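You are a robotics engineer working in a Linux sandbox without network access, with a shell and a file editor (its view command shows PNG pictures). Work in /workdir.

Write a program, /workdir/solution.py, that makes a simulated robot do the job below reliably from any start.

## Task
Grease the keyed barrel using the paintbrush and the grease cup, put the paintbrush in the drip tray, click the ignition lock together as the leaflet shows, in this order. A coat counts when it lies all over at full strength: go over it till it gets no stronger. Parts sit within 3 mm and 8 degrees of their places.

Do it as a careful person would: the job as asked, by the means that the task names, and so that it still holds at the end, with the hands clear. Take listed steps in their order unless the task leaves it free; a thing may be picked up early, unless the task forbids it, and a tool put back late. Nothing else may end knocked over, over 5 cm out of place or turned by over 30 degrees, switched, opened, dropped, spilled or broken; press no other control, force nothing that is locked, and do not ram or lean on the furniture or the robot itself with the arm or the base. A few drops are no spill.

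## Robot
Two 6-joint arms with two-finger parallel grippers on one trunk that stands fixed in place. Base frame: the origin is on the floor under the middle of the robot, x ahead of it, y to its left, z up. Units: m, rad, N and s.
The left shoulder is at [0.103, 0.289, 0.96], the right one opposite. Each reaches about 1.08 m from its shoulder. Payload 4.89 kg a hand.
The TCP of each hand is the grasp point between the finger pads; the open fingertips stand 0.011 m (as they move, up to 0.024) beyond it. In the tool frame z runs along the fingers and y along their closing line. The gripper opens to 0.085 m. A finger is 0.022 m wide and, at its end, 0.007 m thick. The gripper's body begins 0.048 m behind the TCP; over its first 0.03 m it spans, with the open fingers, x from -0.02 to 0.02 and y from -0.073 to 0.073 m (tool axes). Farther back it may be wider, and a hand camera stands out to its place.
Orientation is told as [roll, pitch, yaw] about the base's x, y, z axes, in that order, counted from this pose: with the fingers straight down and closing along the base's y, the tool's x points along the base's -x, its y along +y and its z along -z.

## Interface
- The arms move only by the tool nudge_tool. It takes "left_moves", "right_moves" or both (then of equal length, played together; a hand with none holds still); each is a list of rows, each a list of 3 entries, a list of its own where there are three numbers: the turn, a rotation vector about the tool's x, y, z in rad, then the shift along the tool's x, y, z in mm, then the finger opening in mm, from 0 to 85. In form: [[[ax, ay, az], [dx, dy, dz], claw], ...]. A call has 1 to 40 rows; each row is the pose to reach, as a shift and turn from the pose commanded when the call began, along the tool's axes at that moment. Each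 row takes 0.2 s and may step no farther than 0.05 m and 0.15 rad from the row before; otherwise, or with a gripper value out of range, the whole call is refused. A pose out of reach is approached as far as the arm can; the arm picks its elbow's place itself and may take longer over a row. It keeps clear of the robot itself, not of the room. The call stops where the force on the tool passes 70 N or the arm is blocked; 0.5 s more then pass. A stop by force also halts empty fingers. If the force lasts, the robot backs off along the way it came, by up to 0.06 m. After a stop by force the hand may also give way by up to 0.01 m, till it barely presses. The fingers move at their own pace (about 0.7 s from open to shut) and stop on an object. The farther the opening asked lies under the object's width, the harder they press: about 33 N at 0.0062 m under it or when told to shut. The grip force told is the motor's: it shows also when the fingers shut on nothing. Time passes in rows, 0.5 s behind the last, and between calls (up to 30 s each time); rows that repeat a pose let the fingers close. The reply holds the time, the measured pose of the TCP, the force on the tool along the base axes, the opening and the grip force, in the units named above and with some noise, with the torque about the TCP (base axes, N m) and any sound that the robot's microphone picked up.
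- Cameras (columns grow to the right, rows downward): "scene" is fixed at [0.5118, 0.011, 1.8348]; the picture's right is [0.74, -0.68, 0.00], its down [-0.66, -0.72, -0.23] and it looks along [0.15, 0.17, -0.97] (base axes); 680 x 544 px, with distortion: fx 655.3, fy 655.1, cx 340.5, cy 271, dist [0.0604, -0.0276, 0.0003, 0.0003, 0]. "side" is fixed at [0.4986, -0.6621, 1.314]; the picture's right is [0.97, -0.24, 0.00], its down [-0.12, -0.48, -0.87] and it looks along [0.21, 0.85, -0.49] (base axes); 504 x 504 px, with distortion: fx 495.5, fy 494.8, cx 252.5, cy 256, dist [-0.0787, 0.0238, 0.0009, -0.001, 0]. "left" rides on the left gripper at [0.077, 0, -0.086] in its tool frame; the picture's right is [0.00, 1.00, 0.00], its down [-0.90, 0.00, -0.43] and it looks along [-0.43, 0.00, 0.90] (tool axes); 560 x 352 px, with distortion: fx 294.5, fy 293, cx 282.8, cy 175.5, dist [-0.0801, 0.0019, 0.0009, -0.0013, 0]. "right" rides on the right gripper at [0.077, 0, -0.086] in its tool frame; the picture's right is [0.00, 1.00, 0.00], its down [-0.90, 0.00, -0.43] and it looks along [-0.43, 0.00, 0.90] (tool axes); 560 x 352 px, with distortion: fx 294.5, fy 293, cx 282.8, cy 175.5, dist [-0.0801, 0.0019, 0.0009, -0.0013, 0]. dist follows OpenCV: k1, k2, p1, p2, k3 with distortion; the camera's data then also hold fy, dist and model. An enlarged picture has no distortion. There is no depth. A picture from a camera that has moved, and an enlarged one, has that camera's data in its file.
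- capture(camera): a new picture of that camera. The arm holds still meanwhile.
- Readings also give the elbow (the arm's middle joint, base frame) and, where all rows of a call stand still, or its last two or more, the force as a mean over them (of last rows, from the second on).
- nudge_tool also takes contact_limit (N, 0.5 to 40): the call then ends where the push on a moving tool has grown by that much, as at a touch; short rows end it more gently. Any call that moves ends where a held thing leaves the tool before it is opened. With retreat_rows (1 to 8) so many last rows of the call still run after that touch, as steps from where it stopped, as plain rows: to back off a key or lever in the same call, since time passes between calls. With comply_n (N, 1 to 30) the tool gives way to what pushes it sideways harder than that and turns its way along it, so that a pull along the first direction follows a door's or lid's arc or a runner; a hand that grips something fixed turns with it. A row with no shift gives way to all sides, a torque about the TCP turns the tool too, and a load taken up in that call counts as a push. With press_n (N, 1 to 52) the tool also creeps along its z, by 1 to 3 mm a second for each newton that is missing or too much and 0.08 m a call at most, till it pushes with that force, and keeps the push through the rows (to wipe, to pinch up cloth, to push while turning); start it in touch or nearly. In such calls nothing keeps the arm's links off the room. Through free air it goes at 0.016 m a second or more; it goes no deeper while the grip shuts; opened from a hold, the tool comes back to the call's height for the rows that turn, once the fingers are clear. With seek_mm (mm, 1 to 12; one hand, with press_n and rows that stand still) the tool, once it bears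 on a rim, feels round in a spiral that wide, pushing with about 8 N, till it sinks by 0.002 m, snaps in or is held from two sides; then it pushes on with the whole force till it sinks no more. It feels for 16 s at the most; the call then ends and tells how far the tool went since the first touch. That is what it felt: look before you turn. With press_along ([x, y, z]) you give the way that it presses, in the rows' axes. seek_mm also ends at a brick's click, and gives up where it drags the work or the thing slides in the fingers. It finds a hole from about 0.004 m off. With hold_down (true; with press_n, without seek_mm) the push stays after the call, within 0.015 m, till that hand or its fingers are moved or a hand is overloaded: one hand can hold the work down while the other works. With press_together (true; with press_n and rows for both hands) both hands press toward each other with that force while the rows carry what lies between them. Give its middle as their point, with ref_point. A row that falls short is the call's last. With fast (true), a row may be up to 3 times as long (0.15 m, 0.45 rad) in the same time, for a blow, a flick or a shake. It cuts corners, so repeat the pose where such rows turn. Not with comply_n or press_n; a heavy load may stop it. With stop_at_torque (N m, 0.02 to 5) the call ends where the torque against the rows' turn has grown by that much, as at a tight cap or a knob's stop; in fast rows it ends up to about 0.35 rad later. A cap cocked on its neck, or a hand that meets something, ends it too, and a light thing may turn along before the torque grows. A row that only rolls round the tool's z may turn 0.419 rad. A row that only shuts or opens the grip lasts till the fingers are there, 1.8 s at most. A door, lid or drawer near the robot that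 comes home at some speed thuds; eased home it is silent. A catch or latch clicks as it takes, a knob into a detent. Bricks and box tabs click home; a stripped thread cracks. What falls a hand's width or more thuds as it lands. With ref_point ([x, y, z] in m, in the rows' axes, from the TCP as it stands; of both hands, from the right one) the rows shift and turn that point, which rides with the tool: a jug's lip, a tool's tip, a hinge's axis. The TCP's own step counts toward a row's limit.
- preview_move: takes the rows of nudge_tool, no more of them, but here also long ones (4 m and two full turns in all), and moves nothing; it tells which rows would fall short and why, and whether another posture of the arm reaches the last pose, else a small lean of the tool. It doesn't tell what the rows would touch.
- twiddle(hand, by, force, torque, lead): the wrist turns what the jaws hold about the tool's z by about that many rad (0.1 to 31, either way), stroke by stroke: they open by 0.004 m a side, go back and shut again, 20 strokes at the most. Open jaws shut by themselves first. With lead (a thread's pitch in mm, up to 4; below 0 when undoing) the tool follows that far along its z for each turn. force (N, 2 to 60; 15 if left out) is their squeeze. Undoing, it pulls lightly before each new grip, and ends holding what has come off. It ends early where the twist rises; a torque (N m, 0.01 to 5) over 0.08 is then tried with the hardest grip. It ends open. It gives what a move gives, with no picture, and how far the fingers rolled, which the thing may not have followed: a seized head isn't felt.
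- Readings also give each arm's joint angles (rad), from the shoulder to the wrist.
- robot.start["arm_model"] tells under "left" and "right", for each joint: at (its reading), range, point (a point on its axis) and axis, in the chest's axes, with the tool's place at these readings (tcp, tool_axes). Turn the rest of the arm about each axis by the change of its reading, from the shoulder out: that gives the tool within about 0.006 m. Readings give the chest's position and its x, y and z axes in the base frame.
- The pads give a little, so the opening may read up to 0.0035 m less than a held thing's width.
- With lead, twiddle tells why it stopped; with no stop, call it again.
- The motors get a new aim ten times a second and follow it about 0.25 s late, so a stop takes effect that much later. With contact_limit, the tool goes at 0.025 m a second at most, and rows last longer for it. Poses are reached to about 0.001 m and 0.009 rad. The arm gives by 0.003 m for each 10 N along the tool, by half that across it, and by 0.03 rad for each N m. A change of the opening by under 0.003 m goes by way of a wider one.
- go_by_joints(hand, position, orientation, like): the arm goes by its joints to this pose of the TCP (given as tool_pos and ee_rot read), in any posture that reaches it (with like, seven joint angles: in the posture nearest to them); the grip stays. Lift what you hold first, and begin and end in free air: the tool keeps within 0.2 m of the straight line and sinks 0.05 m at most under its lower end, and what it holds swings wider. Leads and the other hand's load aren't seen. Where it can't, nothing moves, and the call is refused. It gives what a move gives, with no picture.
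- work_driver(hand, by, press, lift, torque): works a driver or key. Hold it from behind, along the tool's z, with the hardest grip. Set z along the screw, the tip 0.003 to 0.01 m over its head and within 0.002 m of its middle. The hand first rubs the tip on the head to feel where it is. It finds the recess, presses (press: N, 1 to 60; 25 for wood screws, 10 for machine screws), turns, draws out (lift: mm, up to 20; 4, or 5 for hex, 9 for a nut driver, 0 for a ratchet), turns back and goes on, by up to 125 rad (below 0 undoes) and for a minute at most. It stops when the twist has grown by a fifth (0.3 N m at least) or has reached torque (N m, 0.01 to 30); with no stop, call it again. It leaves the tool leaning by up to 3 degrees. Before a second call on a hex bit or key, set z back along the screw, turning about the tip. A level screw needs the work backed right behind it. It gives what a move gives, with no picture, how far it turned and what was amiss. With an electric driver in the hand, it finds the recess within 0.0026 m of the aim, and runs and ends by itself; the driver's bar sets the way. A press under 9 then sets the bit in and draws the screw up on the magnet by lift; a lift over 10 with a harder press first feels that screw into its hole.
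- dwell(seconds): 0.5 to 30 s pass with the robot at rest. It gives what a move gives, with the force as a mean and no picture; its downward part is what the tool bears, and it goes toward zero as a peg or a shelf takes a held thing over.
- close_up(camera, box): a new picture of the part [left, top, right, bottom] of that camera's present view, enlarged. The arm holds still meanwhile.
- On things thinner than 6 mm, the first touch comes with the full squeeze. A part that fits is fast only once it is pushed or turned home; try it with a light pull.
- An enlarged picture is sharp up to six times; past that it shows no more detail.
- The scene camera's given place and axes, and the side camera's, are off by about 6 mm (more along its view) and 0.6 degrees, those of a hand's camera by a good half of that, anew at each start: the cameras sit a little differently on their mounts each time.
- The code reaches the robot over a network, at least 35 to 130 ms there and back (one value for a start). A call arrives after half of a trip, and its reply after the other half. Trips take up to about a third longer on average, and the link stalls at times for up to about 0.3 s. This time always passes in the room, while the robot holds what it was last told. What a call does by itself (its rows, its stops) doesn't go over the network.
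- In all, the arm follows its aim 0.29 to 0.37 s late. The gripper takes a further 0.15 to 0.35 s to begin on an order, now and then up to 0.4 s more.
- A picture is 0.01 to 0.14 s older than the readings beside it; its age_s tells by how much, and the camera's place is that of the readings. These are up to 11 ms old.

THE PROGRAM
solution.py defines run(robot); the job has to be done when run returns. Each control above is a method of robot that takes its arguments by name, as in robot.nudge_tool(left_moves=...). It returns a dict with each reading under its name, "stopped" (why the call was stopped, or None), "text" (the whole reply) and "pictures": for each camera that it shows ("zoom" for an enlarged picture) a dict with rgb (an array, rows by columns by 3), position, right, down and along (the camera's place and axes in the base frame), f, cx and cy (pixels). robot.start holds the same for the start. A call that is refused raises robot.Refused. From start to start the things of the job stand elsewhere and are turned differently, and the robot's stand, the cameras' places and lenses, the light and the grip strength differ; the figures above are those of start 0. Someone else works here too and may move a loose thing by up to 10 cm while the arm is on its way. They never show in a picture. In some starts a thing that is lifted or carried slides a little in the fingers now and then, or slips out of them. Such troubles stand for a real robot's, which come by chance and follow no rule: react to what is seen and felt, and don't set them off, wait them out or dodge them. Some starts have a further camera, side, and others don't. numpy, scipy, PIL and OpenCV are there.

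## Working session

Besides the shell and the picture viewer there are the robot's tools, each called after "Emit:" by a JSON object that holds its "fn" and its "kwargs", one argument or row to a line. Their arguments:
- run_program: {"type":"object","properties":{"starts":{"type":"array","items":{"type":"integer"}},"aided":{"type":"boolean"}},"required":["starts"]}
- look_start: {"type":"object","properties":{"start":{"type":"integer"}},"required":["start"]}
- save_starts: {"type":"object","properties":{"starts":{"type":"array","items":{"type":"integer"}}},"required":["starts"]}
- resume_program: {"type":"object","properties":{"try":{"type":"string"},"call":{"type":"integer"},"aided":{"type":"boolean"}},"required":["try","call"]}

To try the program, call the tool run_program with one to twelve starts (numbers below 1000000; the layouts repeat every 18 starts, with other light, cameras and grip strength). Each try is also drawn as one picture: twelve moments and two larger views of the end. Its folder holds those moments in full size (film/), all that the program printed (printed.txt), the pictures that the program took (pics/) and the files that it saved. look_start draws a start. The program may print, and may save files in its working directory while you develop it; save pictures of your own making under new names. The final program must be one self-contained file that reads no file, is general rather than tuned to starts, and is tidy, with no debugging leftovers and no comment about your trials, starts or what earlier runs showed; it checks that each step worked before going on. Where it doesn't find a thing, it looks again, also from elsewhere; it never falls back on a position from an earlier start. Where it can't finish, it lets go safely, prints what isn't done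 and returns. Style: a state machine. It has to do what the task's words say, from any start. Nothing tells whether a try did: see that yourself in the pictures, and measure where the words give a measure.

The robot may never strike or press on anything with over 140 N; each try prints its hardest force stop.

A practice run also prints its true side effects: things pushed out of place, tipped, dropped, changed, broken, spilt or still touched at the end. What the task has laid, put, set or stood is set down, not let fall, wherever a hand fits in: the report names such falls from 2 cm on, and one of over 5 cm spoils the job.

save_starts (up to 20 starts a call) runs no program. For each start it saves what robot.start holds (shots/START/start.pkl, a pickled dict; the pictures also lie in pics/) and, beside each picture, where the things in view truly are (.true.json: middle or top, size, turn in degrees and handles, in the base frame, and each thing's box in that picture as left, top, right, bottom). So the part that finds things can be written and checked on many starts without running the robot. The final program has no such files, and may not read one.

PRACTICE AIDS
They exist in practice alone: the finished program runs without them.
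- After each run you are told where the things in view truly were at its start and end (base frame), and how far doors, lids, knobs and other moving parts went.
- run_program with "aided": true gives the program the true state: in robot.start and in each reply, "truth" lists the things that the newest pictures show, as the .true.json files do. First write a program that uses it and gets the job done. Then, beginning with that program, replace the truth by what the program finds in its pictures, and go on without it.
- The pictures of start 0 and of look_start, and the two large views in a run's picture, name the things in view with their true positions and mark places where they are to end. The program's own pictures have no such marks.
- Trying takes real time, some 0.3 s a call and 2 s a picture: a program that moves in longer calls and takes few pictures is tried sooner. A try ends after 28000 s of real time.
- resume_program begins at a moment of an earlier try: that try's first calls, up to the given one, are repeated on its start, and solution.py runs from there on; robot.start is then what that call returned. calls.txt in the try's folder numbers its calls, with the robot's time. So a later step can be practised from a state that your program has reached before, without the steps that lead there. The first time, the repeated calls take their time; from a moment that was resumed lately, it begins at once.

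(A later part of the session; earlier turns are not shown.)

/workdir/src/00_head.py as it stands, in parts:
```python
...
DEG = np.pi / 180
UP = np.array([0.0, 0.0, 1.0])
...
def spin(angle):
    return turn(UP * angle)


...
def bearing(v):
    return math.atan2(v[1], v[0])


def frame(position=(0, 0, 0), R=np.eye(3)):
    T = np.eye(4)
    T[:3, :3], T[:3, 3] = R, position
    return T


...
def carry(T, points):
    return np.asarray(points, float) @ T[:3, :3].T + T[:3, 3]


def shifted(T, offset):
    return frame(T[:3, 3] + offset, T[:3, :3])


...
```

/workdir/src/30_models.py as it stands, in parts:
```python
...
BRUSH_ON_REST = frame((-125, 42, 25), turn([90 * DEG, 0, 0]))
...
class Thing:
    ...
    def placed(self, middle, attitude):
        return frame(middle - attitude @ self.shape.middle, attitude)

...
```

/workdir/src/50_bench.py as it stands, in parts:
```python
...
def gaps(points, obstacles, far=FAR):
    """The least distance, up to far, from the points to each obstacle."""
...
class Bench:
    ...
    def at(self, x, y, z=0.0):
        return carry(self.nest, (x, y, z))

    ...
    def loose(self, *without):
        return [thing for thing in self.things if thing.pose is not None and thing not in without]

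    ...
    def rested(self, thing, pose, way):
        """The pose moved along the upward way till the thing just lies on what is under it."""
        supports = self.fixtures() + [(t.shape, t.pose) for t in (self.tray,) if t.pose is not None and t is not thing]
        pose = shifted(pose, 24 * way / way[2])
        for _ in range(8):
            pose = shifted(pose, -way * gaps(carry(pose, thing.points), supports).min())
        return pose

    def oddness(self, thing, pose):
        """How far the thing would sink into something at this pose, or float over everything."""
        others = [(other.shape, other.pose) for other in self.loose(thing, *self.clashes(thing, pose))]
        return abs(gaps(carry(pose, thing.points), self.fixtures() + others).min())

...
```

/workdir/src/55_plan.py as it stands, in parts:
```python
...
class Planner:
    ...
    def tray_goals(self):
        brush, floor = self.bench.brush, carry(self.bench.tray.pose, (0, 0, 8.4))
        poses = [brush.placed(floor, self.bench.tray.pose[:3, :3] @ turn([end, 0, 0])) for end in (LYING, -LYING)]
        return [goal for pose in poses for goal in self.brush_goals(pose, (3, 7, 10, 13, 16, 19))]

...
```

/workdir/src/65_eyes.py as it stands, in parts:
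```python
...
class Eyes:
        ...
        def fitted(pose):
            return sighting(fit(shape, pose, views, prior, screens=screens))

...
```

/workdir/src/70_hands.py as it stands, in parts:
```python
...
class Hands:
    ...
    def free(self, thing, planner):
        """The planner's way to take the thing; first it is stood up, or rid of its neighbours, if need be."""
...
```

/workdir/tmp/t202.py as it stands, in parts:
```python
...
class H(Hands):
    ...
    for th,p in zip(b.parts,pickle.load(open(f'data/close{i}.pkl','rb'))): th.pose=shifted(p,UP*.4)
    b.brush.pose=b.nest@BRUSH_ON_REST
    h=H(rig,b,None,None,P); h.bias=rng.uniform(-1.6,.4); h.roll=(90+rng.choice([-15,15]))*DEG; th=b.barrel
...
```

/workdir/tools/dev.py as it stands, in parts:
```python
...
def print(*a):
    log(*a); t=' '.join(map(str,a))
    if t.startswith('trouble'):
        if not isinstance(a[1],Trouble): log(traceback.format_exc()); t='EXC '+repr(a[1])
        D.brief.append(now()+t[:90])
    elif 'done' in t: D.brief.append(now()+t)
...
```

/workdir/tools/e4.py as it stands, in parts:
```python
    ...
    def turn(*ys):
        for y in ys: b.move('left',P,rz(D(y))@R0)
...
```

```bash
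cd /workdir; export OMP_NUM_THREADS=1; python3 - <<'EOF'
s=open('tmp/t202.py').read()
i=s.index("    b.brush.pose=b.nest@BRUSH_ON_REST")
s=s[:i]+'''    b.brush.pose=b.rested(b.brush,P.tray_goals()[0][1],UP)
    n=int(rng.choice([0,0,1,2,3,3,4,5])); th=b.parts[n]
    for p in b.parts[:n]: p.pose=b.nest@frame(p.seat*UP); b.fitted.append(p)
    h=H(rig,b,None,None,P); h.bias=rng.uniform(-1.6,.4); h.roll=90*DEG
    tilt=[rng.choice([90,180]),rng.choice([90,180]),180,rng.choice([105,180]),rng.choice([90,180,180]),92.5][n]
    roll=[rng.choice([90,180,270]),0,0,0,0,90][n]
    while True:
        mid=b.at(rng.uniform(-180,110),rng.uniform(-150,320),10); T=b.rested(th,th.placed(mid+12*UP,spin(rng.uniform(-np.pi,np.pi))@turn([0,tilt*DEG,0])@spin(roll*DEG)),UP)
        if gaps(carry(T,th.points),[(o.shape,o.pose) for o in b.loose(th,b.tray)]).min()>1 and b.oddness(th,T)<.5: break
    th.pose=shifted(T,h.bias*UP); h.line=f'{k} L{i} {th.name[-4:]} t{tilt} bias{h.bias:.1f} {(th.middle-b.nest[:3,3])} h{bearing(T[:3,2])/DEG:.0f} '; t0=time.time()
    try: h.free(th,P.to_seat); h.line+=' OK'
    except Trouble: h.line+=' FAIL'
    print(h.line,f'{time.time()-t0:.0f}s',flush=True)
'''
open('tmp/t204.py','w').write(s)
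EOF
(timeout 560 python3 tmp/t204.py src 0 50 > tmp/o_a.txt 2>&1) & timeout 560 python3 tmp/t204.py src 50 100 > tmp/o_b.txt 2>&1; wait; cat tmp/o_a.txt tmp/o_b.txt | cut -c1-300
```

```text
0 L0  cap t90 bias-1.1 [ 56. 279.  22.] h38 [ cap k0 l w30 a65 (-48,115) t22] OK 6s
1 L1 ring t180 bias0.3 [-90.  49.   4.] h118 [ring k2 l w28 a115 (-53,113) t90] OK 51s
2 L2  cap t180 bias-1.0 [ -6. 192.  12.] h-112 [ cap k0 l w30 a115 (-55,112) t90] OK 21s
3 L3  cap t180 bias-1.1 [-153.   54.    4.] h-8 [ cap k0 l w30 a115 (-56,115) t90][ cap k1 l w30 a55 (-52,115) t22] OK 32s
4 L4 sing t180 bias-0.6 [-129.  260.   20.] h16 [sing k0 l w39 a125 (-56,115) t90] OK 35s
5 L5 sing t180 bias0.0 [-164.   30.   21.] h-33 [sing k0 l w39 a125 (-56,115) t90] FAIL 43s
6 L6 ring t180 bias-0.9 [106. 147.   3.] h63 [ring k2 l w28 a135 (-113,53) t90][ring k2 l w28 a55 (-111,54) t22] OK 30s
7 L7 rrel t92.5 bias0.2 [-93. 261.   8.] h-178 [rrel k0 l w23 a65 (-35,115) t0] OK 3s
8 L8 sing t105 bias0.4 [72. 34. 28.] h-22 [sing k0 r w24 a65 (-35,115) t0] OK 5s
9 L9 ring t180 bias-1.0 [ 28. 280.   3.] h130 [ring k0 l w28 a125 (-53,113) t90][ring k1 l w28 a45 (-51,115) t22] OK 16s
10 L10  cap t180 bias-1.2 [-31. -86.  25.] h68 [ cap k0 l w30 a125 (-55,187) t90] OK 8s
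11 L11 base t90 bias-0.6 [-137.  286.   16.] h-155  OK 0s
12 L12 sing t105 bias0.3 [-79. -42.  18.] h61 [sing k0 l w24 a65 (-35,115) t0] OK 1s
13 L13 rrel t92.5 bias0.1 [-158.  295.    8.] h41 [rrel k0 l w14 a65 (-35,115) t0] OK 2s
14 L14 base t180 bias-0.9 [28. 70. 21.] h26 [base k0 l w32 a135 (-137,235) t90] OK 6s
15 L15 rrel t92.5 bias0.0 [-14. -81.  28.] h79 [rrel k0 r w23 a65 (-35,115) t0] OK 3s
16 L16 sing t105 bias-0.7 [  68. -129.   17.] h109 [sing k0 r w24 a55 (-35,115) t0] OK 2s
17 L17 sing t180 bias-1.3 [ -3. 196.  28.] h-174 [sing k0 l w39 a125 (-56,115) t90] OK 14s
18 L0 rrel t92.5 bias-0.2 [101. 115.   7.] h52 [rrel k0 l w14 a65 (-35,115) t0] OK 2s
19 L1 sing t105 bias0.3 [-90. 188.  24.] h101 [sing k0 l w24 a45 (-35,115) t0] OK 2s
20 L2 rrel t92.5 bias-0.7 [ -61. -116.   13.] h-144 [rrel k0 l w23 a55 (-35,115) t0] OK 3s
21 L3 otor t90 bias-0.4 [  3. 311.  11.] h-28 [otor k0 l w22 a75 (-47,130) t22] OK 3s
22 L4  cap t90 bias-1.2 [-47. 314.  14.] h127  OK 0s
23 L5 base t180 bias-0.3 [  9. 251.  19.] h-107 [base k0 l w32 a145 (-45,108) t90][base k1 r w32 a35 (-41,119) t0][rrel k0 l w14 a95 (-14,188) t90] OK 18s
24 L6 ring t180 bias-0.8 [-155.  199.    3.] h115 [ring k0 l w28 a115 (-113,53) t90][ring k1 l w28 a55 (-111,54) t22] OK 17s
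25 L7 sing t105 bias-1.6 [-179.  -59.   16.] h177 [sing k0 l w24 a65 (-5,130) t0] OK 2s
26 L8  cap t180 bias-1.1 [ 56. 108.  12.] h48 [ cap k0 r w30 a115 (-56,115) t90] OK 18s
27 L9 base t180 bias-1.0 [ 90. 221.  11.] h-176 [base k0 l w32 a135 (-137,190) t90][base k1 l w32 a25 (-39,109) t0] OK 9s
28 L10 sing t180 bias0.2 [-165.    5.   21.] h135 [sing k0 l w39 a115 (-56,130) t90] OK 20s
29 L11 rrel t92.5 bias-0.6 [ 49. 140.  15.] h174 [rrel k0 l w14 a65 (-35,115) t0] OK 2s
30 L12 base t90 bias-0.7 [ 47. 258.  23.] h-62 [base k0 l w32 a55 (-28,144) t0] OK 2s
31 L13 sing t180 bias-1.5 [-129.  310.   19.] h-71 [sing k0 l w39 a115 (-56,115) t90] OK 18s
32 L14 rrel t92.5 bias-0.5 [ 19. 307.   7.] h168 [rrel k0 l w14 a65 (-35,115) t0] OK 1s
33 L15 rrel t92.5 bias-0.5 [-23. -55.  16.] h6 [rrel k0 l w14 a95 (-64,115) t90][rrel k1 l w23 a65 (-35,115) t0] OK 9s
34 L16 base t90 bias0.1 [-40. 221.  32.] h137  OK 0s
35 L17 base t90 bias-0.7 [-152. -150.   19.] h-17 [base k0 l w32 a115 (-49,116) t90] OK 4s
36 L0 ring t180 bias-0.8 [18. 90. 11.] h13 [ring k0 r w28 a125 (-128,117) t90][ring k1 l w28 a25 (-126,115) t22] OK 19s
37 L1 base t180 bias-0.3 [-88.  62.  19.] h173 [base k0 l w32 a135 (-45,138) t90][base k1 l w32 a35 (-42,144) t0] OK 10s
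38 L2 base t90 bias-1.1 [  90. -131.   34.] h121 [base k0 r w32 a25 (-118,234) t0] OK 4s
39 L3 rrel t92.5 bias-0.5 [-12. 222.  15.] h-126 [rrel k0 l w14 a65 (-35,115) t0] OK 2s
40 L4 sing t180 bias-0.2 [ 20. 284.  21.] h-9 [sing k0 l w39 a125 (-56,115) t90] OK 17s
41 L5 sing t105 bias-0.1 [66. 14. 26.] h4 [sing k0 l w24 a115 (-56,115) t90] FAIL 17s
42 L6 base t180 bias-0.7 [-153.  309.   11.] h94 [base k0 l w32 a125 (-137,265) t90][base k1 l w32 a25 (-132,266) t0] OK 8s
43 L7 sing t105 bias-1.5 [-10. -44.  27.] h91 [sing k0 l w24 a85 (-26,130) t90] OK 10s
44 L8 sing t105 bias-1.1 [-133.  253.   17.] h-121 [sing k0 r w24 a65 (-35,115) t0] OK 2s
45 L9 rrel t92.5 bias-0.5 [-32. 216.  15.] h107 [rrel k0 l w14 a65 (-35,115) t0] OK 2s
46 L10 sing t105 bias-1.4 [  91. -110.   24.] h47 [sing k0 l w39 a95 (-56,130) t90][rrel k1 l w6 a0 (-155,85) t0] OK 5s
47 L11 base t180 bias-0.1 [69. 91. 20.] h-115 [base k0 l w32 a145 (-15,123) t90] OK 7s
48 L12 base t90 bias-0.4 [  9. 256.  22.] h32 [base k0 l w32 a55 (-36,152) t0] OK 4s
49 L13 base t90 bias-0.4 [109.  89.  32.] h-140 [base k0 l w32 a25 (-28,114) t0] OK 4s
50 L14  cap t90 bias0.1 [-111.  154.   15.] h-157 [rrel k0 l w6 a0 (-5,130) t0] OK 1s
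51 L15 ring t180 bias-1.0 [ 48. -48.  13.] h110 [ring k0 r w28 a145 (-143,177) t90][ring k1 l w28 a25 (-126,115) t22] OK 20s
52 L16 rrel t92.5 bias-0.5 [-20. 305.   7.] h-37 [rrel k0 l w14 a65 (-35,115) t0] OK 2s
53 L17  cap t180 bias-0.2 [-150.  163.    5.] h115 [ cap k0 l w30 a115 (-56,115) t90][ cap k1 l w30 a45 (-52,115) t22] OK 34s
54 L0 otor t180 bias-0.6 [-155.   64.    8.] h60 [otor k0 l w22 a115 (-134,115) t90][otor k1 l w22 a75 (-127,117) t22] OK 30s
55 L1 rrel t92.5 bias0.1 [-37. 204.  16.] h74 [rrel k0 l w14 a65 (-35,115) t0] OK 3s
56 L2 otor t180 bias-1.6 [-22. -39.  17.] h38 [otor k0 l w22 a145 (-117,50) t90][otor k1 l w22 a85 (-112,53) t22] OK 26s
57 L3 base t180 bias-0.7 [-66. -76.  19.] h-25 [base k0 l w32 a125 (-47,130) t90] OK 15s
58 L4 sing t105 bias0.2 [ 65. -84.  29.] h-70 [sing k0 r w24 a45 (-35,115) t0] OK 2s
59 L5  cap t180 bias0.1 [-126.  -75.   14.] h-178 [ cap k0 l w30 a145 (-55,112) t90] OK 18s
60 L6 base t90 bias-1.5 [ 70. 109.  23.] h169 [base k0 l w32 a55 (-121,259) t0] OK 4s
61 L7 ring t180 bias-0.1 [-54. 319.   4.] h179 [ring k0 l w28 a115 (-8,128) t90][ring k1 l w28 a35 (-6,130) t22] OK 20s
62 L8 ring t180 bias-0.1 [ 21. 285.   4.] h5 [ring k0 r w28 a125 (-54,115) t90][ring k1 l w28 a35 (-51,115) t22] OK 19s
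63 L9 ring t180 bias0.4 [-122.  -69.   12.] h-48 [ring k0 l w28 a125 (-53,113) t90][ring k1 l w28 a35 (-51,115) t22] OK 27s
64 L10 sing t105 bias-0.6 [  69. -110.   25.] h175 [sing k0 l w24 a55 (-35,130) t0] OK 2s
65 L11 base t90 bias-0.6 [ 93. 129.  16.] h-80 [base k0 r w32 a35 (-6,123) t0] OK 4s
66 L12 rrel t92.5 bias-0.2 [-43. 249.  12.] h-143 [rrel k0 l w14 a65 (-35,115) t0] OK 1s
67 L13  cap t180 bias-1.3 [-7. 53. 14.] h-69 [ cap k0 l w30 a135 (-55,112) t90] OK 15s
68 L14 ring t180 bias0.1 [103. 176.   4.] h-133 [ring k0 l w28 a125 (-128,233) t90][ring k1 l w28 a25 (-126,235) t22] OK 10s
69 L15 base t180 bias-0.5 [-42. 234.  19.] h16 [base k0 l w32 a155 (-137,250) t90] OK 6s
70 L16 sing t105 bias-0.2 [35. 65. 27.] h-105 [sing k0 l w24 a65 (-35,115) t0] OK 3s
71 L17 rrel t92.5 bias-0.5 [-121. -128.   35.] h8 [rrel k0 r w23 a65 (-35,115) t0] OK 2s
72 L0 rrel t92.5 bias-1.6 [-165.  -13.   12.] h163 [rrel k0 l w23 a65 (-35,115) t0] OK 2s
73 L1  cap t180 bias-1.0 [-116. -135.   33.] h128 [ cap k0 l w30 a125 (-55,172) t90][ cap k1 l w30 a55 (-48,115) t22] OK 13s
74 L2 base t180 bias-0.6 [-16.  97.  19.] h-179 [base k0 l w32 a135 (-137,235) t90][base k1 l w32 a25 (-132,234) t0] OK 11s
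75 L3 sing t180 bias-1.3 [ 91. 203.  20.] h154 [sing k0 l w39 a135 (-52,202) t90] OK 16s
76 L4 sing t180 bias0.4 [-125. -123.   49.] h-63 [sing k0 l w39 a135 (-56,115) t90] OK 24s
77 L5 base t180 bias-0.5 [-88.  33.  11.] h108 [base k0 l w32 a135 (-47,175) t90][rrel k1 r w14 a85 (-4,115) t90] OK 14s
78 L6 sing t180 bias0.2 [-72. 118.  29.] h-43 [sing k0 l w39 a135 (-52,103) t90] OK 19s
79 L7 base t180 bias-1.5 [-155.  -91.   18.] h-8 [base k0 l w32 a125 (-32,115) t90][base k1 l w32 a35 (-24,109) t0] OK 10s
80 L8 rrel t92.5 bias-1.6 [-10. -45.  21.] h50 [rrel k0 l w14 a65 (-35,115) t0] OK 3s
81 L9 base t90 bias-1.2 [-51.  86.  30.] h-12 [base k0 r w32 a55 (-34,108) t0] OK 3s
82 L10 sing t105 bias0.1 [-62. 291.  18.] h-99 [sing k0 l w24 a65 (-35,130) t0] OK 1s
83 L11 sing t180 bias-1.5 [-81. -34.  19.] h140 [sing k0 l w39 a125 (-26,130) t90] OK 27s
84 L12 sing t180 bias0.2 [-114.  195.   21.] h54 [sing k0 l w39 a125 (-56,115) t90] OK 21s
85 L13 sing t105 bias-0.7 [ 75. 223.  23.] h-97 [sing k0 r w24 a65 (-35,115) t0] OK 2s
86 L14 rrel t92.5 bias-1.2 [-73. 223.  14.] h165 [rrel k0 l w23 a55 (-35,115) t0] OK 2s
87 L15 sing t105 bias-0.0 [-56. -61.  26.] h14 [sing k0 l w24 a65 (-125,115) t0] OK 2s
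88 L16 sing t180 bias-0.2 [ 12. -93.  29.] h-118 [sing k0 l w39 a125 (-56,115) t90] OK 17s
89 L17  cap t90 bias-0.1 [-23. 274.  15.] h100  OK 0s
90 L0 sing t180 bias-0.2 [ 22. -91.  21.] h72 [sing k0 l w39 a135 (-56,115) t90] OK 20s
91 L1 sing t180 bias0.2 [ 62. 275.  29.] h-78 [sing k0 l w39 a135 (-52,103) t90] OK 11s
92 L2 ring t180 bias-1.4 [-169.  253.    3.] h-167 [ring k0 r w28 a115 (-114,55) t90][ring k1 r w28 a55 (-110,54) t22] OK 24s
93 L3 rrel t92.5 bias-0.5 [  12. -123.   12.] h170 [rrel k0 l w14 a65 (-35,115) t0] OK 3s
94 L4 base t90 bias-0.0 [-84. -27.  16.] h23 [base k0 l w32 a55 (-42,114) t0] OK 5s
```

```bash
cd /workdir; ls; cat tools/build.sh; diff -r src data/src_r35 | head -120; cmp solution.py data/plain_r35.py && echo same
```

```text
data
pics
runs
shots
solution.py
src
start0
tmp
tools
#!/bin/bash
cd /workdir; cat src/*.py "$@" > solution.py; python3 -m pyflakes solution.py 2>/dev/null; python3 -c "compile(open('solution.py').read(),'s','exec')"
diff -r src/30_models.py data/src_r35/30_models.py
131,135d130
<     def is_about(self, pose):
<         """Whether it rests about at the place of this pose, and points about the same way."""
<         return (self.pose is not None and norm(self.middle - carry(pose, self.shape.middle)) < 20
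<                 and angle_between(self.pose[:3, 2], pose[:3, 2]) < 28 * DEG)
< 
diff -r src/55_plan.py data/src_r35/55_plan.py
130,133c130,132
<         """The free places with each of the attitudes, which are pairs of cost and turn; but not as the part is now."""
<         goals = [(0.3 * rank + cost, frame(spot - (part.points @ attitude[2]).min() * UP, attitude))
<                  for rank, spot in enumerate(self.bench.free_spots(part)) for cost, attitude in attitudes]
<         return [(cost, goal) for cost, goal in goals if not part.is_about(goal)]
---
>         """The free places with each of the attitudes, which are pairs of cost and turn."""
>         return [(0.3 * rank + cost, frame(spot - (part.points @ attitude[2]).min() * UP, attitude))
>                 for rank, spot in enumerate(self.bench.free_spots(part)) for cost, attitude in attitudes]
diff -r src/70_hands.py data/src_r35/70_hands.py
99,100c99
<             cleared = plan and (moved is self.bench.brush or tilt_of(plan.goal) < 50 * DEG)
<             self.planner.slack = 0.0 if cleared else min(MOST_SLACK, self.planner.slack + MOST_SLACK / 2)
---
>             self.planner.slack = 0.0 if plan else self.planner.slack + MOST_SLACK / 2
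same
```

```bash
cd /workdir; tools/build.sh; awk 'length>120' solution.py | head; wc -l solution.py; cp solution.py data/plain_r39.py; rm -rf data/src_r39; cp -r src data/src_r39; sed -n 70,115p src/70_hands.py
```

```text
2307 solution.py
        """Sets the load down at the goal."""
        thing = arm.load.thing
        lift = self.hover(arm, goal)
        if thing in self.bench.parts:
            point = carry(arm.carried, thing.shape.middle)
            self.eyes.watch(arm, point)
            self.eyes.weigh_up(arm, self.eyes.views(point, thing.shape.radius + 10))
        hand = self.line_up(arm, goal, lift)
        arm.feel(shifted(hand, -10 * UP), 1.5, step=1.0)
        self.let_go(arm)
        if thing in self.bench.parts:
            thing.lose()
            self.eyes.seek(thing)
        else:
            thing.pose, thing.presumed = self.bench.rested(thing, goal, UP), True

    def free(self, thing, planner):
        """The planner's way to take the thing; first it is stood up, or rid of its neighbours, if need be."""
        self.planner.slack = 0.0
        for _ in range(7):
            plan = None if self.bench.under_brush(thing) else planner(thing)
            if plan:
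                return plan
            moved, plan = self.planner.clearing(thing, planner)
            if plan:
                self.pick(moved, plan)
                self.put(plan.arm, plan.goal)
            elif self.planner.slack == MOST_SLACK:
                break
            cleared = plan and (moved is self.bench.brush or tilt_of(plan.goal) < 50 * DEG)
            self.planner.slack = 0.0 if cleared else min(MOST_SLACK, self.planner.slack + MOST_SLACK / 2)
        thing.letdowns += (thing.middle,)
        thing.lose()
        raise Trouble(f"the {thing.name} cannot be taken where it lies")

    def take(self, thing, planner):
        plan = self.free(thing, planner)
        self.pick(thing, plan)
        return plan

    def empty(self):
        """Sets down what the hands hold: the brush on its rest, a part on a free place unless it has clicked home."""
        for arm in self.rig.arms:
            arm.send([arm.aim] * 3)
            arm.ease()
        for arm in filter(None, map(self.rig.holder_of, self.bench.things)):
```

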